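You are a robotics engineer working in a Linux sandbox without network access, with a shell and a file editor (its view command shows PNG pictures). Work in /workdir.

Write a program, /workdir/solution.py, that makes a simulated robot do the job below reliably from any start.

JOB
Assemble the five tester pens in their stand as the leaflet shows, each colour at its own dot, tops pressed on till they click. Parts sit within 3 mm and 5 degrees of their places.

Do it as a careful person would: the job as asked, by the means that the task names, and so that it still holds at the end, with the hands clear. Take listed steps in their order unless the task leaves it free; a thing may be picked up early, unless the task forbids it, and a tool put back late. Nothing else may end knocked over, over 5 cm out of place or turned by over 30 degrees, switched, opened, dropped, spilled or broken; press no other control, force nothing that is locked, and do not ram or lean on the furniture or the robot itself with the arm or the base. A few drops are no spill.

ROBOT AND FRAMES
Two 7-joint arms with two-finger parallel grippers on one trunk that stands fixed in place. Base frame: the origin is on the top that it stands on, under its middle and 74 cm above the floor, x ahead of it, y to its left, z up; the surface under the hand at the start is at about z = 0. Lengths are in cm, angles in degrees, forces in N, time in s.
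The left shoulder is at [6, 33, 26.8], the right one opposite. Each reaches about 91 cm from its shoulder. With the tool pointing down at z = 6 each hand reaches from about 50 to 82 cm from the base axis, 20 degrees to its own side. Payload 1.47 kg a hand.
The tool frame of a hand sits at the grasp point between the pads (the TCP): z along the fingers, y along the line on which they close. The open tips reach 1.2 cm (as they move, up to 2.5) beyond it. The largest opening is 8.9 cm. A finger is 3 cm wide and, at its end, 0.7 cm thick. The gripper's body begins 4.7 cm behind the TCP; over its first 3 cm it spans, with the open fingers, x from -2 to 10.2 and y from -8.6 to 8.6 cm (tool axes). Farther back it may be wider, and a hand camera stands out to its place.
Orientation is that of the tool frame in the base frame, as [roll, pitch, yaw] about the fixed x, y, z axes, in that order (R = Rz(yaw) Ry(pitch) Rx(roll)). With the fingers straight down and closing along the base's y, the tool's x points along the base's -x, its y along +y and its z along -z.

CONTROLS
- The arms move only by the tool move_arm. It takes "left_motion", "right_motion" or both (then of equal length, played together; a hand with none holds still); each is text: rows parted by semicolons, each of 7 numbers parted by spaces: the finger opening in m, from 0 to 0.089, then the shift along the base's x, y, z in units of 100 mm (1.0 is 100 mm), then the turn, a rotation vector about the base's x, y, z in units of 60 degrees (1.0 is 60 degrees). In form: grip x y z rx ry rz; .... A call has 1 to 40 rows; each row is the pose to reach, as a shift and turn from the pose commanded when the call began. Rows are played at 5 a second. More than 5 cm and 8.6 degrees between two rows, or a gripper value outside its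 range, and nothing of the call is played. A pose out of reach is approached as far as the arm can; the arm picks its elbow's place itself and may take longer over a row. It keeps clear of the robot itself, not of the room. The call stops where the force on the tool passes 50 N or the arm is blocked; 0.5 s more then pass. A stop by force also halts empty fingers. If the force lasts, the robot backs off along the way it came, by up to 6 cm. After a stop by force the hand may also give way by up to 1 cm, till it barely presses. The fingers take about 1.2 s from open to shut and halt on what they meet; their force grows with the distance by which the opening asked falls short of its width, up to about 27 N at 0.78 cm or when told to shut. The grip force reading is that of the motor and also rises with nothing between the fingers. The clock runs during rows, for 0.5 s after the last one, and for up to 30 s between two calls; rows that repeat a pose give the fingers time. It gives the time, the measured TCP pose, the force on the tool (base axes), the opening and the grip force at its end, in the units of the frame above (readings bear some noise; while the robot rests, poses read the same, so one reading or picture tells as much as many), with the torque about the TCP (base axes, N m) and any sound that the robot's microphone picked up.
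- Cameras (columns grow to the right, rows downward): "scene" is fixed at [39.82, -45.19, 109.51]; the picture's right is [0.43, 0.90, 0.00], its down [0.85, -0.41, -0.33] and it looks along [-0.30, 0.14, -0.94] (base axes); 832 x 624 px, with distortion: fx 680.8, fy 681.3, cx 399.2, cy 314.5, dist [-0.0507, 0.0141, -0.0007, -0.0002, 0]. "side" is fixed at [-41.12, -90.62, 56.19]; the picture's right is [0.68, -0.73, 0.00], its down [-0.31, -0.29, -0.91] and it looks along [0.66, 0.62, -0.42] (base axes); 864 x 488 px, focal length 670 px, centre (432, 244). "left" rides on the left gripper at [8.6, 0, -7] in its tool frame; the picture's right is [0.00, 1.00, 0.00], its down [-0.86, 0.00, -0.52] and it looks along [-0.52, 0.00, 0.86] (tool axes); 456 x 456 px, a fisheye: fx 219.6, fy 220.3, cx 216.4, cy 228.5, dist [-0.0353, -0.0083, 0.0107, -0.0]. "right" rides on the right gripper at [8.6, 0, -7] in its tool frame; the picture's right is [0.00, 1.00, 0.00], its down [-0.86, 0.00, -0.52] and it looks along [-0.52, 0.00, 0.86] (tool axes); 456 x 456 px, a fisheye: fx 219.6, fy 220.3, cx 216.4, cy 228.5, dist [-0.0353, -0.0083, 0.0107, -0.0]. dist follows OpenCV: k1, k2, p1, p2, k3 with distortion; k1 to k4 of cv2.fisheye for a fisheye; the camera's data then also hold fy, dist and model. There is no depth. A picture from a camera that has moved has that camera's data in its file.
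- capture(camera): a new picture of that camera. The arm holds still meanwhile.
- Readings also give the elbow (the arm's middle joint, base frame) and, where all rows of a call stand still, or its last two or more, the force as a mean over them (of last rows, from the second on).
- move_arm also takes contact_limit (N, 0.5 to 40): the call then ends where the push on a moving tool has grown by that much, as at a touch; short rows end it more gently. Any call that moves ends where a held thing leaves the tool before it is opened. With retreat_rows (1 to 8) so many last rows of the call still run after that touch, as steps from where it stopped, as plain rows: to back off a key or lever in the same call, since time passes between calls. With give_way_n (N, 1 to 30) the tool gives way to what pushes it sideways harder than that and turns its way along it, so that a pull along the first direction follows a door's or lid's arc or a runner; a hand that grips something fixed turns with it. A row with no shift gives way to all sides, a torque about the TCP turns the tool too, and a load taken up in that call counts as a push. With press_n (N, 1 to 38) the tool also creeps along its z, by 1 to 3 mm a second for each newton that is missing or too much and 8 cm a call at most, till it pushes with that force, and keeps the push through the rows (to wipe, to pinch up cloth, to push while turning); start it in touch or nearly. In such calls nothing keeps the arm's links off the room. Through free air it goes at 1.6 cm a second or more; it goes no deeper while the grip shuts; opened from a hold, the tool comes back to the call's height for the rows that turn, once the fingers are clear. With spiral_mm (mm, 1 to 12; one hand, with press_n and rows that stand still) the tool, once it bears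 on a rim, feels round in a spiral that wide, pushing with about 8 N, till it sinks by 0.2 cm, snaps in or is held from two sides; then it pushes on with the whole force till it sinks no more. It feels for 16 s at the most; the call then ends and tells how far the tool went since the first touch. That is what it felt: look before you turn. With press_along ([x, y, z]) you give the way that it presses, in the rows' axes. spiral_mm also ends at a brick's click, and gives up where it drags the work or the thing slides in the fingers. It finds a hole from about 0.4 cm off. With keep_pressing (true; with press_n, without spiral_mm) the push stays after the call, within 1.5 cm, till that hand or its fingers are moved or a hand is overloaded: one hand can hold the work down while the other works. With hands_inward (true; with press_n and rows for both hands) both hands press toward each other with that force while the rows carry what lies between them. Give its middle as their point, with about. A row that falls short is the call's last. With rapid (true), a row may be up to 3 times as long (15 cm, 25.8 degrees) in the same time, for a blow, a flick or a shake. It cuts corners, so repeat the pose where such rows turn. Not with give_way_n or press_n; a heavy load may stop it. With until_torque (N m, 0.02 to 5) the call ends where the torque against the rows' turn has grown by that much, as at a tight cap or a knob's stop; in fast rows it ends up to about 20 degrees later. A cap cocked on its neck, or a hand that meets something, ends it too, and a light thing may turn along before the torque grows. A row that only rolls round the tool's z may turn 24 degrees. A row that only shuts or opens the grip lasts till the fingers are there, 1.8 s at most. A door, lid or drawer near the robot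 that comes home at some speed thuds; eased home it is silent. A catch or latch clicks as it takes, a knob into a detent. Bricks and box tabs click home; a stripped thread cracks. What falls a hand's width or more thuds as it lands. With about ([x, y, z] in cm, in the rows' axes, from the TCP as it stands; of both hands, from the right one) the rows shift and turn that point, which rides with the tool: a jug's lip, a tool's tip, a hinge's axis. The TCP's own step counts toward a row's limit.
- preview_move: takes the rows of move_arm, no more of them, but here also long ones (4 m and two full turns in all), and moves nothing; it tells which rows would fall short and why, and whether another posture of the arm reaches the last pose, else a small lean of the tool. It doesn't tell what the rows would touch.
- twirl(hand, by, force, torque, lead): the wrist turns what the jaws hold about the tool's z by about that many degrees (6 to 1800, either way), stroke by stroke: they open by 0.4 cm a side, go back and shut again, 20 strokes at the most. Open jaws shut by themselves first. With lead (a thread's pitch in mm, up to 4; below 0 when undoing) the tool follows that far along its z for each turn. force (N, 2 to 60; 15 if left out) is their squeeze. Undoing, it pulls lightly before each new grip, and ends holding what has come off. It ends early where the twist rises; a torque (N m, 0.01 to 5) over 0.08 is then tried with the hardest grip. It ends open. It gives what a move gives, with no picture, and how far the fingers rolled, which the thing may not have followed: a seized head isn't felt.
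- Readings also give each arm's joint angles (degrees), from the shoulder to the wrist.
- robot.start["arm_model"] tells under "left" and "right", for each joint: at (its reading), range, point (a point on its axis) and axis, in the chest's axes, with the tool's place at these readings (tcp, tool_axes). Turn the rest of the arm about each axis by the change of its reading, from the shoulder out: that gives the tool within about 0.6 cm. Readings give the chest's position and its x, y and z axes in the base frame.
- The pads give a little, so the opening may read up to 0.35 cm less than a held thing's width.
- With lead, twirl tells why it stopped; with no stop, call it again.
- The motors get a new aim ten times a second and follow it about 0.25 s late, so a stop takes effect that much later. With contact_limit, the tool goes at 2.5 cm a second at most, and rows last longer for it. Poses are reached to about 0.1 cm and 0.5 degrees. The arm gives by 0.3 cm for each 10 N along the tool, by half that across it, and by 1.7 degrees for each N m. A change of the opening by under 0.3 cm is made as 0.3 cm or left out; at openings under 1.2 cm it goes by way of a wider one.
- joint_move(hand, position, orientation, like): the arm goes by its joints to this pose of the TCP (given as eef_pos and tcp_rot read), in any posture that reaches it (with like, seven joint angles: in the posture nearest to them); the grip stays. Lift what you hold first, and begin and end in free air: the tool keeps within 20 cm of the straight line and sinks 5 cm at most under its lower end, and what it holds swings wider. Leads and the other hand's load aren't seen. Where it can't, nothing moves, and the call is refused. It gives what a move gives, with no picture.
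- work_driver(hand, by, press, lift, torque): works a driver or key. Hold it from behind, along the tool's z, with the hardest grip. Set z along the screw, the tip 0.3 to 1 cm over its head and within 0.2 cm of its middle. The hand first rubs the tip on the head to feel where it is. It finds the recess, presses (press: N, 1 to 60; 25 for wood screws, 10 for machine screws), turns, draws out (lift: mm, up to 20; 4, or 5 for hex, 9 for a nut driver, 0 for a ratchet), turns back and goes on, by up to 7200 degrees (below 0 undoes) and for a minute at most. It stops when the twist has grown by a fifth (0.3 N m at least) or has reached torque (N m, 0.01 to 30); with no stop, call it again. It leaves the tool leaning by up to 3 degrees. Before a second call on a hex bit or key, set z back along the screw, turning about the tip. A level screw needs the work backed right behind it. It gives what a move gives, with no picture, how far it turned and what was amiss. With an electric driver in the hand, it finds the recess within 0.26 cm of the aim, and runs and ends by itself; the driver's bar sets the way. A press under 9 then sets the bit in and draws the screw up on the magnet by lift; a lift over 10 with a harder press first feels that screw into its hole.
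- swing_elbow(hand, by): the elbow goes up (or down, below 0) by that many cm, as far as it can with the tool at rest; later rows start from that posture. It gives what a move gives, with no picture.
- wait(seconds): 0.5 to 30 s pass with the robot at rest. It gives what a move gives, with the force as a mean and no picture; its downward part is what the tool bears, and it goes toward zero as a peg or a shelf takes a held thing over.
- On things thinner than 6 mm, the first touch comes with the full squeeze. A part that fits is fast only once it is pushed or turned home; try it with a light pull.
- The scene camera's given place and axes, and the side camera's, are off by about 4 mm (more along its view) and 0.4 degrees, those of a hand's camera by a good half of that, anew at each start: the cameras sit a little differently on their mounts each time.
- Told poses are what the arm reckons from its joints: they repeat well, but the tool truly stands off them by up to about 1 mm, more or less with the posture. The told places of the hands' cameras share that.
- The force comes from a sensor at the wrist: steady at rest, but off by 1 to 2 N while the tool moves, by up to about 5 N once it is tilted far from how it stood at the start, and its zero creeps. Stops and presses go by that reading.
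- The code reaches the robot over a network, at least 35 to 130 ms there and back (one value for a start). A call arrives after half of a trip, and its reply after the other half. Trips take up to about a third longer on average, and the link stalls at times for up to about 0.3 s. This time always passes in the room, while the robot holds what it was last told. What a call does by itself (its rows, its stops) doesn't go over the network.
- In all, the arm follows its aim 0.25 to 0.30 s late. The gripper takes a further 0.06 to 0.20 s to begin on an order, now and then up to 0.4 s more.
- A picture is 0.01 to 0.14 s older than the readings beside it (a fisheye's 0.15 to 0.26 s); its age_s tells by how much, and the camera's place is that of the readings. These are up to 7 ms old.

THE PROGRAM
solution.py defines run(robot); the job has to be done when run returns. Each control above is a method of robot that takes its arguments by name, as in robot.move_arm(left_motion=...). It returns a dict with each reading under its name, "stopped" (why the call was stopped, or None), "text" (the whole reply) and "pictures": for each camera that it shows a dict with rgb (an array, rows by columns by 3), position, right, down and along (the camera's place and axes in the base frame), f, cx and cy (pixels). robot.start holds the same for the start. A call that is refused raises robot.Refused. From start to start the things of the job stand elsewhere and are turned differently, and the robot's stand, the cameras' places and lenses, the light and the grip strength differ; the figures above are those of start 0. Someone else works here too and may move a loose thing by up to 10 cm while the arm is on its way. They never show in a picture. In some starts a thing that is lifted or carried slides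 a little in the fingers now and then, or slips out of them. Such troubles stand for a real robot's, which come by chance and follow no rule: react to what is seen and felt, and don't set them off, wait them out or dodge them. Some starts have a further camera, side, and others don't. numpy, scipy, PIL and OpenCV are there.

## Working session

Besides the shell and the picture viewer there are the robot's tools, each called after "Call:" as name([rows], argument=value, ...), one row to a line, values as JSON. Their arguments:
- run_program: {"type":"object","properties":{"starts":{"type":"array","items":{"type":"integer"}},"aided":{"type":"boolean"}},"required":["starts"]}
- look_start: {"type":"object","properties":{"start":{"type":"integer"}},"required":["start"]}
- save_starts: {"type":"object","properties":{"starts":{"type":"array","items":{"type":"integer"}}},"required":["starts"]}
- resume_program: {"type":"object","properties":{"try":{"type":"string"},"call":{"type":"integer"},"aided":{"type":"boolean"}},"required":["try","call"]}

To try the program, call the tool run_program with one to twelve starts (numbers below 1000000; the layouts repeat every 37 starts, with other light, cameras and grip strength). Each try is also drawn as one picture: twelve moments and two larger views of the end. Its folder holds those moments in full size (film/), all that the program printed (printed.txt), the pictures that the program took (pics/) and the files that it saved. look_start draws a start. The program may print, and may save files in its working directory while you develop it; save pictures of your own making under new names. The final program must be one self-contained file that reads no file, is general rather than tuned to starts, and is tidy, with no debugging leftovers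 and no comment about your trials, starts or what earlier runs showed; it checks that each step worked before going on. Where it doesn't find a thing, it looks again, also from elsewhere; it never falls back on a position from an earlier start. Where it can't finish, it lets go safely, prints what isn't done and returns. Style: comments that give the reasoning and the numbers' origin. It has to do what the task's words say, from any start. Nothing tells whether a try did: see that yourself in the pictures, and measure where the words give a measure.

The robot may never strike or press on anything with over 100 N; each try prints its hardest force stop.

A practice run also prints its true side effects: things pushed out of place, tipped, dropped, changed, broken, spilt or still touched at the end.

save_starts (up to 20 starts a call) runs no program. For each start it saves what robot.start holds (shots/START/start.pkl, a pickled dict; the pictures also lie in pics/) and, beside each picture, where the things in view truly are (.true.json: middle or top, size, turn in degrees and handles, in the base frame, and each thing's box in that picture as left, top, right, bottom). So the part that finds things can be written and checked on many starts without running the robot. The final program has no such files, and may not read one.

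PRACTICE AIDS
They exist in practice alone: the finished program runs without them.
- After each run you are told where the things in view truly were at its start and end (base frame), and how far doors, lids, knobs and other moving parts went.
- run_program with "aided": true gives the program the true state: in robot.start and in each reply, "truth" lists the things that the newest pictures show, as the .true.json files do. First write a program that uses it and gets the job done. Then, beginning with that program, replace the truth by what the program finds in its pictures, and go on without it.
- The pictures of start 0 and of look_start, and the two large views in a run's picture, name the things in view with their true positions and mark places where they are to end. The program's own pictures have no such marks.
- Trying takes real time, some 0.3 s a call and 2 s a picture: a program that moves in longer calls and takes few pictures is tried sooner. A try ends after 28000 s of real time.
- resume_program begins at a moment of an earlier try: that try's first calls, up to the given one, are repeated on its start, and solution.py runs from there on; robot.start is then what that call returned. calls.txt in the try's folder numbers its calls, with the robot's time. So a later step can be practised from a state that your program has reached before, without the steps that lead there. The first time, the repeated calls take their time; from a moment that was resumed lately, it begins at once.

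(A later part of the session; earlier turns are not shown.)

```bash
cd /workdir; cat src/40_parts.py src/45_kit.py src/50_holds.py
```

```text
# ---------------------------------------------------------------- the parts

COLOURS = ('black', 'blue', 'red', 'green', 'orange')
# Each part as cylinders (from, to, radius) along its axis, counted from the end that points down in the pen.
# The last one is white or clear, the others have the pen's colour. All sizes are measured in rectified pictures.
SHAPES = {'barrel': ((0, 1.0, 0.35), (1.0, 2.0, 0.48), (2.0, 5.7, 0.62), (5.7, 11.8, 0.58)),
          'refill': ((0.6, 9.0, 0.23), (9.0, 10.5, 0.3)),
          'top': ((0, 0.8, 0.4), (0.8, 2.8, 0.65), (2.8, 3.6, 0.43))}


class Part:
    def __init__(self, kind, colour, tip, axis):
        self.kind, self.colour, self.tip, self.axis = kind, colour, np.asarray(tip, float), unit(axis)
        self.length, self.radius = SHAPES[kind][-1][1], max(r for _, _, r in SHAPES[kind])

    key = property(lambda self: (self.kind, self.colour))
    name = property(lambda self: '%s %s' % (self.colour, self.kind))
    centre = property(lambda self: self.at(self.length / 2))
    upright = property(lambda self: self.axis[2] > 0.9)

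    def at(self, along):
        return self.tip + np.multiply.outer(along, self.axis)

    def placed(self, tip, axis):
        return Part(self.kind, self.colour, tip, axis)

    def in_tool(self, position, R):
        return self.placed((self.tip - position) @ R, self.axis @ R)

    def in_room(self, position, R):
        return self.placed(position + R @ self.tip, R @ self.axis)

    def moved(self, change, pivot, axes=np.eye(3)):
        """Shifted, and turned about the pivot, by six figures (cm and degrees) in the given axes."""
        R = Rotation.from_rotvec(axes @ change[3:], degrees=True).as_matrix()
        return self.placed(pivot + R @ (self.tip - pivot) + axes @ change[:3], R @ self.axis)

    def solids(self):
        return [Rod(self.at(a), self.at(b), r) for a, b, r in SHAPES[self.kind]]

    def balls(self):
        along = np.linspace(0.3, self.length - 0.3, int(self.length) + 2)
        return np.column_stack([self.at(along), np.full(len(along), self.radius + 0.1)])
# ---------------------------------------------------------------- the kit

# The stand, from the middle of its top: five holes and, 2.8 cm beside them, five coloured dots.
ROW = np.arange(2, -3, -1) * 4.2
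HOLES, DOTS = (np.array([(x, y, 0) for y in ROW]) for x in (0.8, -2.0))
DISCS, DISC_RADIUS = np.vstack([HOLES, DOTS]), 0.67
STAND = np.array([7.0, 23.0, 5.0])
# The board, from the middle of its top, with the wooden pieces on it (middle, size): the tops' rack, the refills'
# block and the barrels' two rails.
BOARD = np.array([18.0, 77.0, 0.9])
WOOD = (((-4.25, -26, 0.8), (3.5, 21, 1.6)), ((3.75, -26, 2.1), (3.5, 21, 4.2)),
        ((-3.0, 26, 0.8), (1.2, 21, 1.6)), ((3.5, 26, 0.8), (1.2, 21, 1.6)))
# Where the middle one of five parts is kept on the board: its tip and its axis.
KEPT = {'barrel': ((-5.8, 26, 1.8), (1, 0, 0)), 'refill': ((3.75, -26, 0.4), UP), 'top': ((-4.25, -26, 0.8), UP)}
# Height over the stand's top of each fitted part's tip, and of the rim that it goes through.
SEAT = {'barrel': -4.4, 'refill': -4.3, 'top': 6.6}
RIM = {'barrel': 0.0, 'refill': 7.4, 'top': 7.4}


class Surroundings:
    """What may stand around the free zones: nothing steeper than 2 in 1, nor higher than the leaflet (27 cm)."""

    def __init__(self, *zones):
        self.zones = [Rod([6, y, -200], [6, y, 200], 16) for y in (-33, 33)] + list(zones)

    def distance(self, points):
        outside = np.min([zone.distance(points) for zone in self.zones], 0)
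        return np.maximum(points[..., 2] - 27, (points[..., 2] - 2 * outside) / np.sqrt(5))


def wall(direction, distance):
    """Everything beyond that distance along a level direction."""
    return Box(np.multiply(direction, distance + 100), tool_axes(UP, direction), [200, 600, 600])


class Kit:
    """Where the board and the stand are. `order` names the colour of each dot."""

    def __init__(self, board, stand, order):
        self.board, self.stand, self.order = board, stand, order

    table = property(lambda self: wall_below(self.board.origin[2] - BOARD[2]))
    plate = property(lambda self: self.board.box(-BOARD[2] / 2 * UP, BOARD))
    holder = property(lambda self: self.stand.box(-STAND[2] / 2 * UP, STAND))
    wood = property(lambda self: [self.board.box(*piece) for piece in WOOD])
    solids = property(lambda self: [self.table, self.plate, self.holder] + self.wood)

    def hole(self, colour):
        return self.stand.at(HOLES[self.order.index(colour)])

    def fitted(self, kind, colour):
        return Part(kind, colour, self.hole(colour) + SEAT[kind] * UP, UP)

    def slots(self, kind, colour):
        tip, axis = KEPT[kind]
        return [Part(kind, colour, self.board.at(np.add(tip, [0, y, 0])), self.board.axes @ axis) for y in ROW]

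    def spots(self):
        """Flat places to lay a part on, with a cost: between the emptied rails, or on the emptied block."""
        return ([(self.board.at(np.array([0.25, y, 0])), 0) for y in (20, 25, 30)]
                + [(self.board.at(np.array([3.75, y, 0])), 1) for y in (-19.7, -23.9, -28.1, -32.3)])

    def floor(self, points):
        """The height of what a lying part rests on at these points; on the rails that is their notches."""
        height = np.full(points.shape[:-1], self.board.origin[2] - BOARD[2])
        for box, notch in zip([self.plate, self.holder] + self.wood, (0, 0, 0, 0, 0.4, 0.4)):
            over = (np.abs((points - box.centre) @ box.axes) < box.half)[..., :2].all(-1)
            height = np.where(over, np.maximum(height, box.centre[2] + box.half[2] - notch), height)
        return height

    def lying(self, kind, colour, middle, yaw):
        """The part as it comes to rest there: at the slope that brings its middle lowest."""
        part = Part(kind, colour, middle, heading(yaw))
        along, radius = np.array([(s, r) for a, b, r in SHAPES[kind] for s in np.linspace(a + 0.15, b - 0.15, 7)]).T
        along -= part.length / 2
        slopes = np.radians(np.arange(-30, 31))[:, None]
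        heights = (self.floor(part.at(along)) + radius * np.cos(slopes) - along * np.sin(slopes)).max(1)
        best = np.argmin(heights + 0.02 * np.abs(slopes[:, 0]))
        axis = part.axis * np.cos(slopes[best]) + UP * np.sin(slopes[best])
        return part.placed([*middle[:2], heights[best]] - axis * part.length / 2, axis)

    def keep_out(self):
        """The arms stay low only over the board and toward the robot, as the leaflet and other work stand close
        to it. They also keep from the wall behind the table and from the doorway beyond its left end."""
        x, y, _ = self.board.origin
        return [Surroundings(self.board.box([-40.5, 0, 0], [100, 99, 400])), wall([1, 0, 0], x + 36),
                Box([x + 46, y + 111, 0], np.eye(3), [100, 100, 400]), wall([0, 1, 0], 62)]


def wall_below(height):
    return Box([0, 0, height - 5], np.eye(3), [400, 400, 10])
# ---------------------------------------------------------------- ways to hold a part

# Holds with the pads on the part's sides, from which it can be fitted. The fingers lean from square to its axis
# (0 degrees) toward its upper end (90); their leading corner lies `along` the axis and `depth` past it. A lying
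# part has to be stood up, and a lean near 45 shares that quarter turn between taking and fitting.
# Each row: lean, along, depth, cost (how much less sure it is than the best).
SQUARE = {('barrel', False): ((40, 6.9, 1.1, 0), (50, 6.7, 1.1, 0.2), (30, 7.3, 1.0, 0.1), (40, 11.3, 1.2, 0.5),
                              (40, 7.0, 0.48, 2), (25, 7.4, 0.48, 2), (10, 7.7, 0.48, 2)),
          ('barrel', True): ((90, 9.6, 1.5, 0), (70, 10.0, 1.1, 0.5), (50, 10.6, 1.1, 1)),
          ('refill', False): ((30, 10.2, 0.22, 0), (15, 10.4, 0.22, 0), (0, 11.5, 0.22, 0)),
          ('refill', True): ((90, 9.1, 1.5, 0), (70, 9.5, 1.0, 0.7), (50, 9.9, 0.9, 1.5)),
          ('top', False): ((30, 2.5, 0.55, 0), (38, 2.3, 0.55, 0.2), (45, 2.3, 0.55, 0.5), (22, 2.8, 0.55, 0.2),
                           (0, 3.9, 0.55, 0.3)),
          ('top', True): ((90, 1.4, 1.5, 0), (75, 1.9, 1.1, 0.5), (60, 2.4, 1.1, 1))}
# Gaps below the first figure rule a pose out; the second covers what seeing and moving are commonly off by.
LEAST_GAP, GOOD_GAP = 0.1, 0.4


class Hold:
    """A tool pose at a part, with the opening to come with and the least one that the fingers will close to.
    Holds of one `style` have the part in the same place in the hand."""

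    def __init__(self, part, position, R, opening, width, cost, style=None):
        self.position, self.R, self.opening, self.width, self.cost = position, R, opening, width, cost
        self.part, self.style = part.in_tool(position, R), style


def square_holds(part):
    width = 2 * part.radius
    if part.upright:
        normals = [unit(np.cross(part.axis, heading(a))) for a in range(0, 360, 15)]
    else:
        normals = [unit(UP - part.axis * part.axis[2])]
    holds = []
    for (lean, along, depth, cost), flip in itertools.product(SQUARE[part.kind, part.upright], (1, -1)):
        c, s = np.cos(np.radians(lean)), np.sin(np.radians(lean))
        for normal in normals:
            R = tool_axes(-c * normal - s * part.axis, flip * (c * part.axis - s * normal))
            position = part.at(along) - depth * normal - R @ [1.5 * flip, 0, finger_reach(width)]
            holds.append(Hold(part, position, R, width + 1.0, width, cost, (lean, along, flip)))
    return holds


def loose_holds(part):
    """Holds that are only good for lifting a lying part out of a corner. The fingers may close at any angle to
    its axis: it then turns between the pads until they meet its sides, or is held end to end. Their low corner
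    stays 0.1 cm over the floor, so leaning fingers reach its widest level only over a short stretch of the pad."""
    aside = unit(np.cross(UP, part.axis))
    outline = np.array([part.at(s) + k * r * aside for a, b, r in SHAPES[part.kind] for s in np.linspace(a, b, 5)
                        for k in (-1, 1)]) - part.centre
    depth, holds = part.radius - 0.1, []
    for yaw, lean in itertools.product(range(0, 360, 8), (0, -12, 12, -25, 25, -40, 40)):
        x, y = heading(yaw), heading(yaw - 90)
        slant = np.degrees(np.arcsin(min(abs(part.axis @ y), 1)))
        R = turn(y, lean) @ tool_axes(-UP, x)
        low = 1 if R[2, 0] <= 0 else -1
        steep = np.tan(np.radians(abs(lean))) + 1e-6
        first, last = -min(depth / steep, 3 * np.cos(np.radians(lean))), depth * steep
        across = outline @ y
        for middle in np.arange(first + 0.3, last - 0.29, 0.15):
            along = low * outline @ x + middle
            met, passed = (across[(along > first + m) & (along < last - m)] for m in (0.15, -0.5))
            # At a steep slant both far corners have to meet the pads, else its middle does.
            if not len(met) or (np.ptp(across) - np.ptp(met) > 0.12 if slant > 40
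                                else min(middle - first, last - middle) < 0.5):
                continue
            opening, endwise = np.ptp(passed) + 0.7, slant > 78
            corner = part.centre + y * (passed.min() + passed.max()) / 2 - low * middle * x - depth * UP
            cost = abs(lean) / 30 + (0.3 if endwise else slant / 45) + abs(middle - (first + last) / 2) / 2
            holds.append(Hold(part, corner - R @ [1.5 * low, 0, finger_reach(opening)], R, opening,
                              part.length if endwise else 2 * part.radius, cost, (yaw // 24, lean)))
    return holds


def gripper_gaps(positions, R, openings, widths, solids):
    """The least gap from the gripper to the solids, as it comes down from above and closes, for each pose."""
    finger = np.vstack([FINGER_POINTS, KNUCKLE_BALLS])
    tips = finger[finger[:, 2] == 0]
    palm = PALM_BALLS + [0, 0, 0, 0.4]
    gaps, live = np.full(len(R), 9.0), np.arange(len(R))
    for shape, opening, rise in ((tips, openings, 0), (tips, widths, 0), (palm, None, 0), (finger, openings, 0),
                                 (finger, widths, 0), (finger, openings, 1.5), (finger, openings, 4), (palm, None, 4)):
        balls = shape if opening is None else both_fingers(shape, opening[live])
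        points = placed(balls, positions[live] + rise * UP, R[live])
        middle = points.mean((0, 1))
        span = np.linalg.norm(points - middle, axis=-1).max() + balls[..., 3].max()
        near = [solid for solid in solids if solid.distance(middle) < span + 1]
        gaps[live] = np.minimum(gaps[live], clearance(near, points, balls[..., 3]))
        live = live[gaps[live] > LEAST_GAP]
        if not len(live):
            break
    return gaps


def clear_holds(holds, solids):
    """Those of the holds that keep clear of the solids, the narrow ones at a higher cost, best first."""
    if not holds:
        return []
    columns = (np.array([getattr(hold, name) for hold in holds]) for name in ('position', 'R', 'opening', 'width'))
    gaps = gripper_gaps(*columns, solids)
    for hold, gap in zip(holds, gaps):
        hold.cost += 8 * max(0, GOOD_GAP - gap) + 0.5 * max(0, 1 - gap)
    return sorted((hold for hold, gap in zip(holds, gaps) if gap > LEAST_GAP), key=lambda hold: hold.cost)


def standing_holds(held, tip, width):
    """Tool poses that stand the held part (tool frame) upright with its tip there, one for each 15 degrees."""
    part = held.placed(tip, UP)
    own = tool_axes(held.axis, [0, 1, 0])
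    turns = [tool_axes(UP, heading(a)) @ own.T for a in range(0, 360, 15)]
    return [Hold(part, tip - R @ held.tip, R, width + 0.8, width, 0) for R in turns]


def lying_holds(held, R, kit, spot, width):
    """Tool poses that lay the held part on the spot as it lies now, one for each 15 degrees."""
    holds = []
    for turned in (turn(UP, a) @ R for a in range(0, 360, 15)):
        part = kit.lying(*held.key, spot, bearing(turned @ held.axis))
        holds.append(Hold(part, part.centre - turned @ held.centre, turned, width + 1.0, width, 0))
    return holds
```

```bash
cd /workdir; cat src/60_seeing.py
```

```text
# ---------------------------------------------------------------- pictures

# What each refill takes from the red, green and blue behind it.
INKS = ((0.86, 0.9, 1), (1, 0.86, 0.26), (0.39, 0.9, 1), (1, 0.62, 0.97), (0.12, 0.54, 1))


def gripper_outline(position, R, opening):
    """Boxes that cover what the gripper hides from its own camera."""
    tip, boxes = finger_reach(opening), [((-1, 0, -9.2), (6.6, 12, 10))]
    for side in (-1, 1):
        boxes += [((0, side * (opening / 2 + 0.7), tip - 2.2), (3.2, 1.5, 4.6)),
                  ((0, side * (opening / 2 + 2.2), tip - 6.0), (3.4, 4.6, 4.6))]
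    return [Box(position + R @ centre, R, size) for centre, size in boxes]


class View:
    """A hand camera's picture. `mount` corrects the told camera by a shift and a turn in its own axes,
    and `white` is the colour that the stand has in this camera."""

    def __init__(self, picture, gripper, mount, white):
        self.picture, self.gripper, self.white = picture, gripper, white
        told = np.column_stack([picture[name] for name in ('right', 'down', 'along')])
        self.place = picture['position'] + told @ mount[:3]
        self.axes = told @ Rotation.from_rotvec(mount[3:], degrees=True).as_matrix()

    def retuned(self, mount, white):
        return View(self.picture, self.gripper, mount, white)

    def rgb(self):
        """With the colour cast taken out, and scaled so that the usual brightness is 1."""
        rgb = self.picture['rgb'] / self.white
        return (rgb / np.median(rgb[40:280, 100:340, 1])).astype(np.float32)

    def evidence(self):
        """For each colour a picture from 0 to 1. In log(red / green) and log(blue / green) the parts lie at: red
        (1.0, 0), orange (0.6, -0.6), green (-0.5, -0.5), blue (-0.3, 0.5); wood is at (0.26, -0.34) at most."""
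        rgb = self.rgb
        red, blue = (np.log((rgb[..., k] + 0.05) / (rgb[..., 1] + 0.05)) for k in (0, 2))
        seen = {'red': ramp(np.minimum(red, red + blue), 0.25, 0.6),
                'green': ramp(np.minimum(-red, -blue), 0.1, 0.32),
                'blue': ramp(np.minimum(blue - red, 2 * blue), 0.2, 0.6)}
        seen['orange'] = ramp(np.minimum(red, -blue), 0.32, 0.46) * ramp(rgb[..., 0], 0.4, 0.6) * (1 - seen['red'])
        plain = 1 - np.max(list(seen.values()), 0)
        around = self.background(31)
        seen['black'] = plain * ramp(rgb.max(2) / np.clip(around.max(2), 0.8, 1.1), 0.72, 0.45)
        seen['white'] = plain * ramp(rgb.min(2) / around.min(2), 1.1, 1.35)
        seen['wood'] = (red - blue) / 0.4
        # Each of the five colours, and a hole, is dark in at least one channel.
        seen['spot'] = ramp(rgb.min(2) / cv2.dilate(cv2.blur(rgb.min(2), (3, 3)), np.ones((17, 17))), 0.85, 0.45)
        return seen

    def inks(self):
        """The same for refills, which are so thin that what lies behind shows through: they are told by how much
        of that they take away in each channel."""
        taken = 1 - self.rgb / self.background(19)
        fits = np.exp((unit(taken) @ unit(INKS).T - 1) / 0.01) + 1e-30
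        shares = fits / fits.sum(2, keepdims=True) * ramp(taken.max(2, keepdims=True), 0.15, 0.45)
        return dict(zip(COLOURS, np.moveaxis(shares, 2, 0).astype(np.float32).copy()))

    def background(self, size):
        return cv2.medianBlur(np.clip(self.rgb * 100, 1, 255).astype(np.uint8), size) / np.float32(100)

    def showing(self, colour, kind=None):
        return (self.inks if kind == 'refill' else self.evidence)[colour]

    def project(self, points):
        lens, ray = self.picture, (points - self.place) @ self.axes
        across = np.hypot(ray[..., 0], ray[..., 1]) + 1e-9
        angle = np.arctan2(across, ray[..., 2])
        bent = angle * np.polyval([*lens['dist'][::-1], 1], angle ** 2)
        # The told centre counts from the corner of the first pixel, arrays from its middle.
        return ray[..., :2] * (bent / across)[..., None] * [lens['f'], lens['fy']] + [lens['cx'], lens['cy']] - 0.5

    def rays(self, pixels):
        lens = self.picture
        flat = (pixels + 0.5 - [lens['cx'], lens['cy']]) / [lens['f'], lens['fy']]
        angle = bent = np.linalg.norm(flat, axis=-1, keepdims=True)
        for _ in range(4):
            angle = bent / np.polyval([*lens['dist'][::-1], 1], angle ** 2)
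        return np.concatenate([unit(flat) * np.sin(angle), np.cos(angle)], -1) @ self.axes.T

    def sample(self, image, points):
        pixels = self.project(points).astype(np.float32)
        flat = pixels.reshape(-1, pixels.shape[-2], 2)
        return cv2.remap(image, flat, None, cv2.INTER_LINEAR).reshape(pixels.shape[:-1] + image.shape[2:])

    def sees(self, points, solids=()):
        """The lens is good out to 54 degrees from its axis."""
        rays = unit(points - self.place)
        visible = rays @ self.axes[:, 2] > np.cos(np.radians(54))
        for solid in [*self.gripper, *solids]:
            toward = solid.centre - self.place
            near = visible & (np.maximum(rays @ toward, 0) ** 2 > toward @ toward - solid.bound ** 2)
            if near.any():
                visible[near] = ~solid.hides(points[near], self.place)
        return visible


def chart(views, colour, points, solids=(), unseen=0.0, kind=None):
    """The evidence for a colour at these points, from all views that see them; near ones count most."""
    total, weights = np.full(points.shape[:-1], unseen * 1e-12), np.full(points.shape[:-1], 1e-12)
    for view in views:
        weight = view.sees(points, solids) / np.sum((points - view.place) ** 2, -1) ** 2
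        total += weight * view.sample(view.showing(colour, kind), points)
        weights += weight
    return total / weights


def matches(image, points, pitch, size, pattern, yaws, count=1):
    """The best places (score, point, yaw) of a pattern in a chart whose rows run along y. The pattern gives for
    points of its own frame where the chart should be high and where low; a perfect match scores 1."""
    high, low = pattern(Place([0, 0, 0], 0).grid(size / 2, size / 2, pitch))
    kernel, scores = (high / high.sum() - low / low.sum()).astype(np.float32), []
    for yaw in yaws:
        turned = cv2.warpAffine(kernel, cv2.getRotationMatrix2D([len(kernel) // 2] * 2, float(yaw), 1), kernel.shape)
        scores.append(cv2.filter2D(image.astype(np.float32), -1, turned))
    best, turns, found = np.max(scores, 0), np.argmax(scores, 0), []
    for _ in range(count):
        at = np.unravel_index(best.argmax(), best.shape)
        found.append((best[at], points[at], yaws[turns[at]]))
        best[np.linalg.norm(points - points[at], axis=-1) < size / 2] = -1
    return found


# ---------------------------------------------------------------- finding the stand and the board

def stand_pattern(points):
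    apart = np.linalg.norm(points[..., None, :] - DISCS, axis=-1).min(-1)
    return apart < DISC_RADIUS, (apart > DISC_RADIUS + 0.3) & (np.abs(points) < STAND / 2 - 0.3).all(-1)


def find_stand(views, around, reach):
    """The stand's rough place within `reach` of a point at the height of its top, or None."""
    points = Place(around, 0).grid(reach + 12, reach + 12, 0.2)
    image = chart(views, 'spot', points, unseen=0.4)
    score, point, yaw = matches(image, points, 0.2, 24, stand_pattern, np.arange(0, 360, 3))[0]
    if score < 0.4:
        return None
    # Turned half round, the pattern nearly fits again; the dots are the row that has colours.
    both = [Place(point, yaw), Place(Place(point, yaw).at(HOLES[2] + DOTS[2]), yaw + 180)]
    return max(both, key=lambda stand: dot_colours(views, stand)[:, 1:].sum())


def dot_colours(views, stand):
    """How much each dot looks like each colour."""
    points = np.array([Place(dot, 0).grid(0.3, 0.3, 0.15) for dot in stand.at(DOTS)])
    return np.column_stack([chart(views, colour, points).mean((1, 2)) for colour in COLOURS])


def disc_pixels(view, stand, solids):
    """The middles of the holes and dots that show plainly near where they should: {number: pixel}."""
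    found = {}
    for number, centre in enumerate(stand.at(DISCS)):
        for _ in range(4):
            points = Place(centre, 0).grid(1.3, 1.3, 0.1)
            rgb, apart = view.sample(view.rgb, points), np.linalg.norm(points - centre, axis=-1)
            ground = np.median(rgb[(apart > 1.05) & (apart < 1.3)], 0)
            contrast = ground - np.median(rgb[apart < 0.5], 0) + 1e-6
            share = ramp((ground - rgb) @ contrast / (contrast @ contrast), 0.25, 0.75) * (apart < 1.15) + 1e-9
            centre = np.tensordot(share, points, 2) / share.sum()
        radius = np.sqrt(share.sum() / np.pi) * 0.1
        if (abs(radius - DISC_RADIUS) < 0.12 and (contrast / ground).max() > 0.4
                and view.sees(points[apart < 1.0], solids).all()):
            found[number] = view.project(centre)
    return found


def disc_errors(views, pixels, stand):
    """In units of 0.2 px, which is how well a disc's middle is found."""
    return np.concatenate([(view.project(stand.at(DISCS[k])) - pixel) / 0.2
                           for view, found in zip(views, pixels) for k, pixel in found.items()])


def calibrate(views, stand):
    """The camera's mount and the stand's place that fit views from several sides, or None.
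    The mount is expected within 0.3 cm and 0.3 degrees of what is told."""
    pixels = []
    for view in views:
        rough = find_stand([view], stand.origin, 3)
        pixels.append(disc_pixels(view, rough, ()) if rough and rough.axes[:, 0] @ stand.axes[:, 0] > 0 else {})
    if sum(len(found) >= 7 for found in pixels) < 3:
        return None

    def errors(x):
        mounted = [view.retuned(x[:6], view.white) for view in views]
        return np.append(disc_errors(mounted, pixels, stand.moved(x[6:])), x[:6] / 0.3)

    fit = least_squares(errors, np.zeros(10), loss='soft_l1', f_scale=2)
    return (fit.x[:6], stand.moved(fit.x[6:])) if np.median(np.abs(fit.fun)) < 2 else None


def stand_white(views, stand):
    points = stand.grid(3, 11, 0.3)
    return np.median(np.vstack([view.sample(view.picture['rgb'], points)[view.sees(points)] for view in views]), 0)


def dot_matches(view, kit, stand, solids):
    """For each dot that isn't hidden, how much its place has its colour."""
    points = np.array([Place(dot, 0).grid(0.3, 0.3, 0.15) for dot in stand.at(DOTS) + 0.02 * UP])
    return [view.sample(view.evidence[colour], dot).mean() for colour, dot in zip(kit.order, points)
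            if view.sees(dot, solids).all()]


def dots_show(view, kit, solids):
    return np.count_nonzero(np.array(dot_matches(view, kit, kit.stand, solids)) > 0.4) >= 2


def relocate_stand(view, kit):
    """The stand's exact place from one calibrated view, or None."""
    rough = find_stand([view], kit.stand.origin, 12)
    pixels = rough and disc_pixels(view, rough, ())
    if not pixels or len(pixels) < 4:
        return None
    fit = least_squares(lambda x: disc_errors([view], [pixels], rough.moved(np.insert(x, 2, 0))), np.zeros(3),
                        loss='soft_l1', f_scale=2)
    stand = rough.moved(np.insert(fit.x, 2, 0))
    return stand if np.count_nonzero(np.array(dot_matches(view, kit, stand, ())) > 0.4) >= 3 else None


def board_pattern(points):
    outside = Box([0, 0, 0], np.eye(3), BOARD).distance(points)
    wood = clearance([Box([x, y, 0], np.eye(3), size) for (x, y, _), size in WOOD], points[..., None, :], 0)
    return (outside > 0.5) & (outside < 1.5) | (wood < -0.3), (outside < -0.3) & (wood > 1)


def find_board(views, stand):
    """The board's rough place, or None: a grey plate on a wooden table, with wooden pieces on it."""
    points = Place(stand.origin - (STAND[2] - 1) * UP, 0).grid(55, 55, 0.4)
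    image = np.clip(chart(views, 'wood', points, unseen=0.5), 0, 1)
    score, point, yaw = matches(image, points, 0.4, 82, board_pattern, np.arange(0, 360, 2))[0]
    return Place(point - UP, yaw) if score > 0.5 else None


def refine_board(views, kit):
    """Moves the board's model onto the edges between wood and grey. Only edges whose side face is turned away
    from the camera are used, as those are true outlines."""
    for reach in (1.2, 0.8, 0.5, 0.5):
        rows, offsets = [], []
        for box in [kit.plate] + kit.wood:
            for k, sign in itertools.product((0, 1), (-1, 1)):
                normal, half = sign * box.axes[:, k], box.half[1 - k] - 0.3
                edge = (box.centre + box.half[2] * UP + box.half[k] * normal
                        + np.outer(np.linspace(-half, half, int(half) + 4), box.axes[:, 1 - k]))
                across = edge[:, None] + np.outer(np.linspace(-reach, reach, 15), normal) + 0.02 * UP
                for view in views:
                    wood = view.sample(view.evidence['wood'], across)
                    inner, outer = wood[:, :3].mean(1), wood[:, -3:].mean(1)
                    good = ((np.abs(inner - outer) > 0.6) & view.sees(across, kit.solids).all(1)
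                            & (unit(view.place - edge) @ normal < 0.05))
                    # Edges count less from afar, where a pixel and the arm's own errors are larger.
                    weight = 20 / np.linalg.norm(edge[good] - view.place, axis=1)
                    inside = ramp(wood[good], outer[good, None], inner[good, None]).mean(1)
                    swing = np.radians(np.cross(edge[good] - kit.board.origin, normal)[:, 2])
                    rows.append(weight[:, None] * np.column_stack([np.tile(normal[:2], (len(swing), 1)), swing]))
                    offsets.append(weight * (inside - 0.5) * 2 * reach * 15 / 14)
        rows, offsets = np.vstack(rows), np.concatenate(offsets)
        fit = least_squares(lambda x: np.append(rows @ x - offsets, 0.2 * x), np.zeros(3), loss='soft_l1', f_scale=0.1)
        kit.board = kit.board.moved(np.insert(fit.x, 2, 0))
    return np.count_nonzero(np.abs(fit.fun) < 0.15)


# ---------------------------------------------------------------- finding parts

def silhouette(part, eye, rays, start, blur):
    """How far the part, from `start` along it, covers each ray with its colour and with its white end."""
    cos, toward = rays @ part.axis, part.tip - eye
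    sin = np.sqrt(np.maximum(1 - cos ** 2, 1e-6))
    aside = np.abs(rays @ np.cross(part.axis, toward)) / sin
    along = (rays @ toward * cos - part.axis @ toward) / sin
    covers = []
    for a, b, radius in SHAPES[part.kind]:
        bulge = np.abs(cos) * np.sqrt(np.maximum(radius ** 2 - aside ** 2, 0))
        inside = np.minimum(radius - aside, bulge + np.minimum(along - max(a, start) * sin, b * sin - along))
        covers.append(ramp(inside, -blur, blur) * (b > start))
    white, coloured = covers.pop(), np.max(covers, 0)
    return (np.where(cos < 0, np.minimum(coloured, 1 - white), coloured),
            np.where(cos < 0, white, np.minimum(white, 1 - coloured)))


class Window:
    """The pixels of a view around a part that nothing hides."""

    def __init__(self, view, part, solids, margin):
        self.view = view
        along = np.linspace(0, part.length, int(3 * part.length))
        free = along[clearance(solids, part.at(along)[:, None], 0) > 0] if part.upright else along
        self.start = free[0] if len(free) else 0.0
        spine = part.at(along[along >= self.start])
        distance = np.linalg.norm(spine - view.place, axis=1)
        self.pixel = distance.mean() / view.picture['f']
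        mask, pixels = np.zeros(view.rgb.shape[:2], np.uint8), view.project(spine).round().astype(int)
        for pixel, far in zip(pixels, distance):
            cv2.circle(mask, pixel.tolist(), int((part.radius + margin) * view.picture['f'] / max(far, 5)) + 1, 1, -1)
        rays = view.rays(np.column_stack([columns, rows]))
        depth = distance[np.argmax(rays @ unit(spine - view.place).T, 1)] - 2 * part.radius
        keep = view.sees(view.place + rays * depth[:, None], solids)
        self.rays, self.shown = rays[keep], keep.sum() / max(len(keep), 1)
        self.colour = view.showing(part.colour, part.kind)[rows, columns][keep]
        self.white = view.evidence['white'][rows, columns][keep]

    def cover(self, part, blur=0.0):
        return silhouette(part, self.view.place, self.rays, self.start, max(blur, self.pixel))


def windows(views, part, solids, margin):
    """Of the views that show a fair share of the part, the three that show it best."""
    found = [Window(view, part, solids, margin) for view in views if view.sees(part.at([0, part.length / 2])).any()]
    return sorted((w for w in found if w.shown > 0.35), key=lambda w: w.pixel / w.shown)[:3]


def likeness(views, part, solids):
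    """How well the pictures bear the part out: the overlap (0 to 1) of its outline with its colour, plus up to
    a quarter for a white end that is white. None where no picture shows the place."""
    sums = np.zeros(4)
    for window in windows(views, part, solids, 0.5):
        coloured, white = window.cover(part)
        sums += [np.minimum(coloured, window.colour).sum(), np.maximum(coloured, window.colour).sum(),
                 white @ window.white, white.sum()]
    return sums[0] / sums[1] + 0.25 * sums[2] / (sums[3] + 1) if sums[1] > 10 else None


def fit_part(views, part, solids, spread, axes=np.eye(3)):
    """Moves the part's outline onto its colour. `spread` is how far it may be off, as three shifts and three turns
    in the given axes (0 where it can't). Neighbouring pixels err together, so each is given little weight."""
    spread, first = np.asarray(spread, float), part
    free, x = np.diag(spread)[spread > 0], np.zeros(np.count_nonzero(spread))
    for margin, blur in ((0.9, 0.4), (0.5, 0.0)):
        near = windows(views, part, solids, margin)

        def errors(x):
            moved = first.moved(x @ free, first.centre, axes)
            return np.concatenate([x] + [(w.cover(moved, blur)[0] - w.colour) * 0.5 for w in near])

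        x = least_squares(errors, x, xtol=1e-3, ftol=1e-3, max_nfev=15).x
        part = first.moved(x @ free, first.centre, axes)
    return part


def settle(views, part, kit, solids):
    """Fits a part that stands in a hole or lies, and gives its score with it. A lying one is tried both ways round."""
    if part.upright:
        fits = [fit_part(views, part, solids, (0.12, 0.12, 0, 0, 0, 0))]
    else:
        fits, coloured = [], (SHAPES[part.kind][0][0] + SHAPES[part.kind][-1][0]) / 2
        for fit in (part, kit.lying(*part.key, part.at(2 * coloured - part.length / 2), bearing(-part.axis))):
            for _ in range(2):
                fit = fit_part(views, fit, solids, (1, 1, 0, 0, 0, 20))
                fit = kit.lying(*part.key, fit.centre, bearing(fit.axis))
            fits.append(fit)
    return max(((likeness(views, fit, solids) or 0, fit) for fit in fits), key=lambda found: found[0])


def lying_guesses(views, kind, colour, kit):
    """Where the colour forms a bar of the part's size on the board or the table."""
    part = Part(kind, colour, [0, 0, 0], [1, 0, 0])
    begins, ends = SHAPES[kind][0][0], SHAPES[kind][-1][0]
    ahead = np.array([view.place + 0.3 * view.place[2] * view.axes[:, 2] for view in views])
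    points = Place((ahead.max(0) + ahead.min(0)) / 2, 0).grid(*np.ptp(ahead, axis=0)[:2] / 2 + 20, 0.15)
    points[..., 2] = kit.floor(points) + part.radius + 0.05
    image = chart(views, colour, points, kit.solids[2:], kind=kind)

    def bar(own):
        outside = np.maximum(np.abs(own[..., 0]) - (ends - begins) / 2, np.abs(own[..., 1]) - part.radius)
        return outside < 0, (outside > 0.15) & (outside < 0.7)

    found = matches(image, points, 0.15, ends + 1.6, bar, np.arange(0, 180, 5 if ends > 5 else 12), 5)
    return [kit.lying(kind, colour, point + heading(yaw) * (part.length - begins - ends) / 2, yaw)
            for score, point, yaw in found if score > 0.2]
```

```bash
cd /workdir; cat src/70_bench.py src/80_job.py
```

```text
# ---------------------------------------------------------------- knowing where things are

# Scores (see likeness) of parts that are there run from 0.55 up; shadows and holes stay below 0.45.
FOUND, SURELY_FOUND = 0.48, 0.7
# Until the kit is found the arms keep high, and within the room that they start in.
UNSEEN_ROOM = [Surroundings(), wall([1, 0, 0], 55), Box([68, 92, 0], np.eye(3), [100, 100, 400]), wall([0, 1, 0], 62)]


class Bench:
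    """The kit and the parts as last seen, and the looking that keeps them up to date."""

    def __init__(self, robot):
        readings = dict(robot.start)
        self.hands = left, right = [Hand(robot, side, readings) for side in ('left', 'right')]
        left.other, right.other = right, left
        self.kit, self.parts, self.fitted = None, {}, set()

    def things(self, *but):
        return self.kit.solids + [solid for key, part in self.parts.items() if key not in but for solid in part.solids()]

    def obstacles(self, *but):
        return self.things(*but) + self.kit.keep_out() if self.kit else UNSEEN_ROOM

    def go(self, hand, q):
        """One arm works at a time, while the other rests."""
        if not hand.other.parked:
            hand.other.travel(Hand.REST, self.obstacles())
        hand.travel(q, self.obstacles())

    def look_at(self, target, distance, direction=-UP, hands=None, unlike=()):
        """A view of the target along about that direction, if possible with the hand that is at work and with the
        tool turned unlike the given orientations. The target shows clear of the fingers, above the picture's middle."""
        sight = tool_axes([-0.3, 0, 0.95], [1, 0, 0])
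        for hand in hands or sorted(self.hands, key=lambda hand: hand.parked):
            for swerve in ([np.zeros(3)], [0.35 * heading(a) for a in range(0, 360, 90)]):
                directions = np.repeat(unit(unit(direction) + swerve), 24, 0)
                R = np.array([tool_axes(d, heading(15 * k) + 1e-3 * UP) @ sight.T for k, d in enumerate(directions)])
                places = target - distance * directions - R @ CAMERA_PLACE
                q, cost = hand.postures(places[:, None], R, hand.shape() + [0, 0, 0, 1.5], self.obstacles(), 8)
                novelty = np.array([min([90] + [angle_between(r, u) for u in unlike]) for r in R])
                cost = cost + np.linalg.norm(q - hand.q, axis=-1) / 150 - novelty[:, None] / 30
                if np.isfinite(cost.min()):
                    self.go(hand, q[np.unravel_index(cost.argmin(), cost.shape)])
                    return [hand.look()]
        return []

    def find_kit(self, hand):
        views = []
        for x, y in ((28, -14), (28, 4), (20, -26), (20, 14), (36, -6)):
            views += self.look_at(np.array([x, y, 0]), 44, hands=[hand])
            stand = len(views) > 1 and find_stand(views, [28, -5, BOARD[2] + STAND[2]], 28)
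            if stand:
                hand.white = stand_white(views, stand)
                board = find_board([view.retuned(hand.mount, hand.white) for view in views], stand)
                if board:
                    self.kit = Kit(board, stand, None)
                    return
        raise Trouble('the stand and its board are not to be seen')

    def tune(self, hand):
        """Calibrates the hand's camera on the stand, from above and from both ends with the tool turned each time."""
        views, turns = [], []
        for direction in ([0, 0, -1], [0, 0.6, -1], [0, -0.6, -1], [0, 0, -1], [0.4, 0.3, -1], [-0.4, -0.3, -1]):
            views += self.look_at(self.kit.stand.origin, 20, direction, [hand], turns)
            turns.append(hand.R)
            found = len(views) >= 4 and calibrate(views, self.kit.stand)
            if found:
                hand.mount, self.kit.stand = found
                hand.white = stand_white(views, self.kit.stand)
                return [view.retuned(hand.mount, hand.white) for view in views]
        raise Trouble('the %s camera could not be calibrated' % hand.side)

    def survey(self):
        for hand in self.hands:
            if hand.position[2] < 33:
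                hand.shift((33 - hand.position[2]) * UP)
        self.find_kit(self.hands[1])
        # The tall refills have to be avoided before it is known which is which.
        self.parts = {('refill', colour): self.kit.slots('refill', colour)[k] for k, colour in enumerate(COLOURS)}
        above, views, heights = [], [], []
        for hand, spots in zip(self.hands[::-1], ((-17, -27, -38), (21, 31))):
            above += self.tune(hand)
            heights.append(self.kit.stand.origin[2])
            for y in spots:
                views += self.look_at(self.kit.board.at(np.array([-0.5, y, 0])), 25)
        self.kit.board.origin[2] = np.mean(heights) - STAND[2]
        self.kit.order = [COLOURS[k] for k in dot_colours(above, self.kit.stand).argmax(1)]
        if len(set(self.kit.order)) < 5 or refine_board(views + above, self.kit) < 200:
            raise Trouble('the kit does not look as the leaflet shows it')
        self.parts = {}
        self.update(views, list(itertools.product(SHAPES, COLOURS)))

    def update(self, views, keys):
        """Looks for these parts where they were, then in their slots, then anywhere in view. The best matches
        claim their places first. A part is forgotten when its place shows without it."""
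        solids, found = self.things(*keys)[2:], []

        def fits(guesses):
            return [settle(views, part, self.kit, solids) for part in guesses
                    if (likeness(views, part, solids) or 0) > 0.15]

        for key in keys:
            before = self.parts.get(key)
            if not views or before and likeness(views, before, solids) is None:
                continue
            self.parts.pop(key, None)
            own = fits([before] if before else [])
            for guess in (lambda: self.kit.slots(*key), lambda: lying_guesses(views, *key, self.kit)):
                if not any(score > (FOUND if part.upright else SURELY_FOUND) for score, part in own):
                    own += fits(guess())
            found += own
        for score, part in sorted(found, key=lambda match: -match[0]):
            taken = [solid for other in self.parts.values() for solid in other.solids()]
            spine = part.at(np.linspace(0.2, 0.8, 7) * part.length)
            if score > FOUND and part.key not in self.parts and clearance(taken, spine, 0) > 0:
                self.parts[part.key] = part

    def search(self, key, near):
        """Looks about a point and then all along the board, from above and from both sides."""
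        board = self.kit.board
        spots = sorted((board.at(np.array([0, y, 0])) for y in range(-42, 43, 14)),
                       key=lambda spot: np.linalg.norm(spot - near))
        for lean, spot in itertools.product((0, 0.5, -0.4), [near * [1, 1, 0]] + spots):
            self.update(self.look_at(spot + 6 * lean * board.axes[:, 0], 26, lean * board.axes[:, 0] - UP), [key])
            if key in self.parts:
                return
        raise Trouble('the %s %s is not to be seen' % key[::-1])

    def check_stand(self, hand, view):
        """Makes sure that the stand is still where it was, and finds it again if not."""
        if dots_show(view, self.kit, self.things()[2:] + (hand.load.solids() if hand.held else [])):
            return True
        before = self.kit.stand
        for direction in ([0.4, 0, -1], [0, 0.5, -1], [0, -0.5, -1], [0, 0, -1]):
            views = self.look_at(before.origin, 28, before.axes @ direction, [hand])
            stand = views and relocate_stand(views[0], self.kit)
            if stand:
                self.kit.stand = stand
                self.parts.update({key: self.kit.fitted(*key) for key in self.fitted})
                return False
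        raise Trouble('the stand is not to be seen')
# ---------------------------------------------------------------- the job

HOVER = 8.0
# How far each part's tip is taken past its rim: a barrel until its shoulder meets the hole's edge, a refill until
# the fingers are 0.5 cm over the barrel, a top by the length of its spigot.
DEPTH = {'barrel': 1.8, 'refill': 8.6, 'top': 0.8}
# Where to feel next for an opening that was missed, in steps along the pads (x) and across them (y). The pads centre
# a part across themselves, so most of the doubt lies along them.
PROBES = ((0, 0), (1, 0), (-1, 0), (0.5, 0.85), (-0.5, -0.85), (-0.5, 0.85), (0.5, -0.85), (2, 0), (-2, 0),
          (1.5, 0.85), (-1.5, -0.85), (-1.5, 0.85), (1.5, -0.85), (0, 1.7), (0, -1.7), (3, 0), (-3, 0))
PROBE_STEP = {'barrel': 0.5, 'refill': 0.4, 'top': 0.28}


class Job(Bench):
    def __init__(self, robot):
        super().__init__(robot)
        self.setbacks, self.last_seen = collections.Counter(), {}
        self.random = np.random.default_rng(0)

    def reachable(self, hand, holds, rise, solids):
        """(cost, hold, posture) for each posture from which the hand can come down by `rise` to one of the holds."""
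        if not holds:
            return []
        stations = np.array([[hold.position + rise * UP, hold.position] for hold in holds])
        q, cost = hand.postures(stations, np.array([hold.R for hold in holds]), PALM_BALLS, solids, 8)
        return [(cost[i, j] + holds[i].cost, holds[i], q[i, j]) for i, j in zip(*np.nonzero(np.isfinite(cost)))]

    def nearest(self, hand, holds, rise, solids):
        """The handiest of the holds and the posture above it."""
        options = self.reachable(hand, holds, rise, solids)
        if not options:
            raise Trouble('the %s hand cannot get there' % hand.side)
        return min(options, key=lambda option: option[0] + np.linalg.norm(option[2] - hand.q) / 150)[1:]

    def fittings(self, held, width):
        """The free tool poses with the held part at full depth in its place."""
        kind, colour = held.key
        tip = self.kit.hole(colour) + (RIM[kind] - DEPTH[kind]) * UP
        return clear_holds(standing_holds(held, tip, width), self.obstacles(held.key, *itertools.product(
            [own for own in SHAPES if (own, colour) in self.fitted], [colour])))

    def plan(self, part, holds, to_fit):
        """The best (hand, hold, posture above it), or None. With `to_fit`, the same hand must be able to go on
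        to the stand. After setbacks chance weighs in, so that the same thing isn't tried over and over."""
        solids, styles, best = self.obstacles(part.key), {}, (np.inf,)
        for hold in holds:
            hold.cost += self.random.uniform(0, 0.5 * self.setbacks[part.key])
        for hold in clear_holds(holds, solids):
            styles.setdefault(hold.style, []).append(hold)
        for hand, group in itertools.product(sorted(self.hands, key=lambda hand: hand.parked), styles.values()):
            change = 1.5 * (not hand.other.parked)
            starts = group[0].cost + change < best[0] and self.reachable(hand, group[:24], HOVER, solids)
            if not starts:
                continue
            q = np.array([start[2] for start in starts])
            costs = np.array([start[0] for start in starts]) + change + np.linalg.norm(q - hand.q, axis=1) / 150
            if to_fit and costs.min() < best[0]:
                ends = self.reachable(hand, self.fittings(group[0].part, group[0].width), DEPTH[part.kind] + 5, solids)
                costs += np.min([np.full(len(q), np.inf)]
                                + [cost + np.linalg.norm(q - end, axis=1) / 150 for cost, _, end in ends], 0)
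            if costs.min() < best[0]:
                best = (costs.min(), hand) + starts[costs.argmin()][1:]
        return best[1:] or None

    def approach(self, key, holds_of, to_fit=False):
        """Brings a hand above the part, and looks again from there: the part may have been moved, and the arm's own
        errors cancel out from so near. Gives the hand and its hold, or None where there is no hold."""
        looked = None
        for _ in range(4):
            if key not in self.parts:
                self.search(key, self.last_seen.get(key, self.kit.board.origin))
            part = self.parts[key]
            self.last_seen[key] = part.centre
            plan = self.plan(part, holds_of(part), to_fit)
            if plan is None:
                return None
            hand, hold, q = plan
            hand.set_opening(hold.opening)
            near = hand is looked and np.linalg.norm(hand.position - HOVER * UP - hold.position) < 2.5
            self.go(hand, q)
            if near:
                return hand, hold
            looked = hand
            self.update([hand.look()], [other for other, thing in self.parts.items() if other not in self.fitted
                                        and (other == key or np.linalg.norm(thing.centre - part.centre) < 6)])
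        raise Trouble('the %s does not keep still' % part.name)

    def lower(self, hand, hold):
        """Comes down to the hold, the last 2 cm slowly and ready to stop at a touch."""
        hand.reach(hold.position + 2 * UP, hold.R, contact_limit=6)
        hand.aim(np.zeros(3), hold.position + 2 * UP)
        hand.shift(hold.position - hand.position, step=0.4, contact_limit=4)
        if hand.position[2] > hold.position[2] + 0.25:
            raise Trouble('the fingers met something on their way down')

    def take(self, key, hand, hold):
        part = self.parts[key]
        self.lower(hand, hold)
        hand.held = self.parts.pop(key).in_tool(hand.position, hand.R)
        # The full squeeze comes at 0.78 cm under the part's width.
        hand.set_opening(max(hold.width - 0.9, 0))
        if not hold.width - 0.35 < hand.width < hold.width + 0.3:
            hand.held, self.parts[key] = None, part
            hand.set_opening(hold.opening)
            raise Trouble('the fingers closed to %.1f cm on the %s' % (hand.width, part.name))
        # The pads have centred the part, and turned it square to themselves.
        held = hand.held
        axis = unit(held.axis * ([0, 1, 0] if hold.width > 3 else [1, 0, 1]))
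        hand.held = held.placed(held.centre * [1, 0, 1] - axis * held.length / 2, axis)
        hand.grip = hand.width
        hand.shift(HOVER * UP)
        self.check_grip(hand)

    def check_grip(self, hand):
        if hand.width < hand.grip - 0.25:
            raise Trouble('the %s slipped from the fingers' % hand.held.name)

    def let_go(self, hand, opening, rise):
        hand.set_opening(opening)
        hand.held = None
        hand.shift(rise * UP)

    def feel(self, hand, rim, depth, step):
        """Lowers the held part from over the rim until it touches. Gives how deep its tip got and whether it touched."""
        hand.aim(hand.held.tip, rim + 0.6 * UP)
        reply = hand.shift(-(depth + 0.6) * UP, step=step, contact_limit=2.5)
        self.check_grip(hand)
        return rim[2] - hand.load.tip[2], bool(reply['stopped'])

    def press(self, hand, forces):
        """Whether the top clicked home. That takes about 14 N."""
        return any('snap' in hand.shift(np.zeros(3), rest=8, press_n=force, press_along=[0, 0, -1])['text']
                   for force in forces)

    def insert(self, hand):
        """Feels for the opening and takes the held part into it. Gives whether a top clicked."""
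        kind, colour = hand.held.key
        across = unit(hand.R[:, 1] * [1, 1, 0])
        steps = PROBE_STEP[kind] * np.array([np.cross(UP, across), across])
        for probe in PROBES:
            rim = self.kit.hole(colour) + RIM[kind] * UP + probe @ steps
            if kind == 'barrel':
                if self.feel(hand, rim, DEPTH[kind], 0.4)[0] > 0.9:
                    return False
            elif kind == 'refill':
                # Beside the barrel the refill would come down on the stand, the barrel's height below its rim.
                depth, _ = self.feel(hand, rim, DEPTH[kind], 0.4)
                if depth > 3 and abs(depth - RIM[kind]) > 0.7:
                    return False
            else:
                depth, touched = self.feel(hand, rim, DEPTH[kind] + 0.6, 0.1)
                if touched and depth > 0.35:
                    return self.press(hand, (15, 19))
            hand.shift((rim[2] + 0.6 - hand.load.tip[2]) * UP, step=1.5)
        raise Trouble('the %s found no way in' % hand.held.name)

    def fit(self, key):
        kind, colour = key
        found = self.approach(key, square_holds, to_fit=True)
        if not found:
            return False
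        hand, hold = found
        self.take(key, hand, hold)
        for _ in range(3):
            goal, q = self.nearest(hand, self.fittings(hand.held, hold.width), DEPTH[kind] + 5, self.obstacles())
            self.go(hand, q)
            self.check_grip(hand)
            if self.check_stand(hand, hand.look()):
                break
        hand.reach(goal.position + (DEPTH[kind] + 0.6) * UP, goal.R, contact_limit=6)
        clicked = self.insert(hand)
        if kind == 'barrel':
            # Its shoulder catches on the hole's edge while it is gripped; it slides home between loosened pads.
            hand.set_opening(hold.width + 0.3)
        elif kind == 'top':
            hand.shift(0.3 * UP)
        self.let_go(hand, hold.width + 0.8, 7)
        self.parts[key] = self.kit.fitted(*key)
        self.fitted.add(key)
        self.confirm(key, hand, clicked)
        return True

    def confirm(self, key, hand, clicked):
        view = hand.look()

    def move_out(self, key):
        """Lifts a part out of a corner and lays it where it can be taken properly."""
        found = not self.parts[key].upright and self.approach(key, loose_holds)
        if not found:
            return False
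        hand, hold = found
        self.take(key, hand, hold)
        self.lay_down(hand)
        return True

    def lay_down(self, hand):
        held, solids, options = hand.held, self.obstacles(), []
        for spot, cost in self.kit.spots():
            if all(np.linalg.norm(part.centre[:2] - spot[:2]) > 5 for part in self.parts.values()):
                holds = clear_holds(lying_holds(held, hand.R, self.kit, spot, hand.grip), solids)
                best = {hold: (own + cost + np.linalg.norm(q - hand.q) / 150, hold, q) for own, hold, q in sorted(
                    self.reachable(hand, holds, HOVER, solids), key=lambda o: -o[0] - np.linalg.norm(o[2] - hand.q) / 150)}
                options += best.values()
        for _, hold, q in sorted(options, key=lambda option: option[0] + self.random.uniform(0, 1))[:30]:
            part = hold.part.in_room(hold.position, hold.R)
            if self.plan(part, square_holds(part), True):
                self.go(hand, q)
                self.check_grip(hand)
                hand.reach(hold.position + 1.5 * UP, hold.R, contact_limit=6)
                hand.shift(-1.6 * UP, step=0.2, contact_limit=2.5)
                self.parts[held.key] = part
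                self.let_go(hand, hold.opening, HOVER)
                return
        raise Trouble('there is no place to lay the %s down' % held.name)

    def nudge(self, key):
        return False

    def recover(self):
        for hand in self.hands:
            if hand.held:
                self.last_seen[hand.held.key] = hand.load.centre
                hand.set_opening(hand.grip + 1)
                hand.held = None
            if not hand.parked and hand.position[2] < 22:
                hand.shift(min(22 - hand.position[2], HOVER) * UP)

    def assemble(self, kind, colours):
        """Fits this kind of part to each pen. What can be taken as it lies goes first, which makes room for the rest."""
        while True:
            todo = sorted(((kind, colour) for colour in colours if (kind, colour) not in self.fitted
                           and self.setbacks[kind, colour] < 6), key=self.setbacks.__getitem__)
            if not todo:
                return [colour for colour in colours if (kind, colour) in self.fitted]
            for action, key in itertools.product((self.fit, self.move_out, self.nudge), todo):
                try:
                    if action(key):
                        self.setbacks[key] += 0.25 * (key not in self.fitted)
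                        break
                except Trouble as trouble:
                    print('Trying again:', trouble)
                    self.setbacks[key] += 1
                    self.recover()
                    break
            else:
                self.setbacks.update(todo * 2)

    def work(self):
        self.survey()
        colours = self.kit.order
        for kind in SHAPES:
            if kind == 'top':
                views = [view for y in (-17, -27, -38) for view in self.look_at(self.kit.board.at(np.array([-0.5, y, 0])), 22)]
                self.update(views, [(kind, colour) for colour in colours])
            colours = self.assemble(kind, colours)
```

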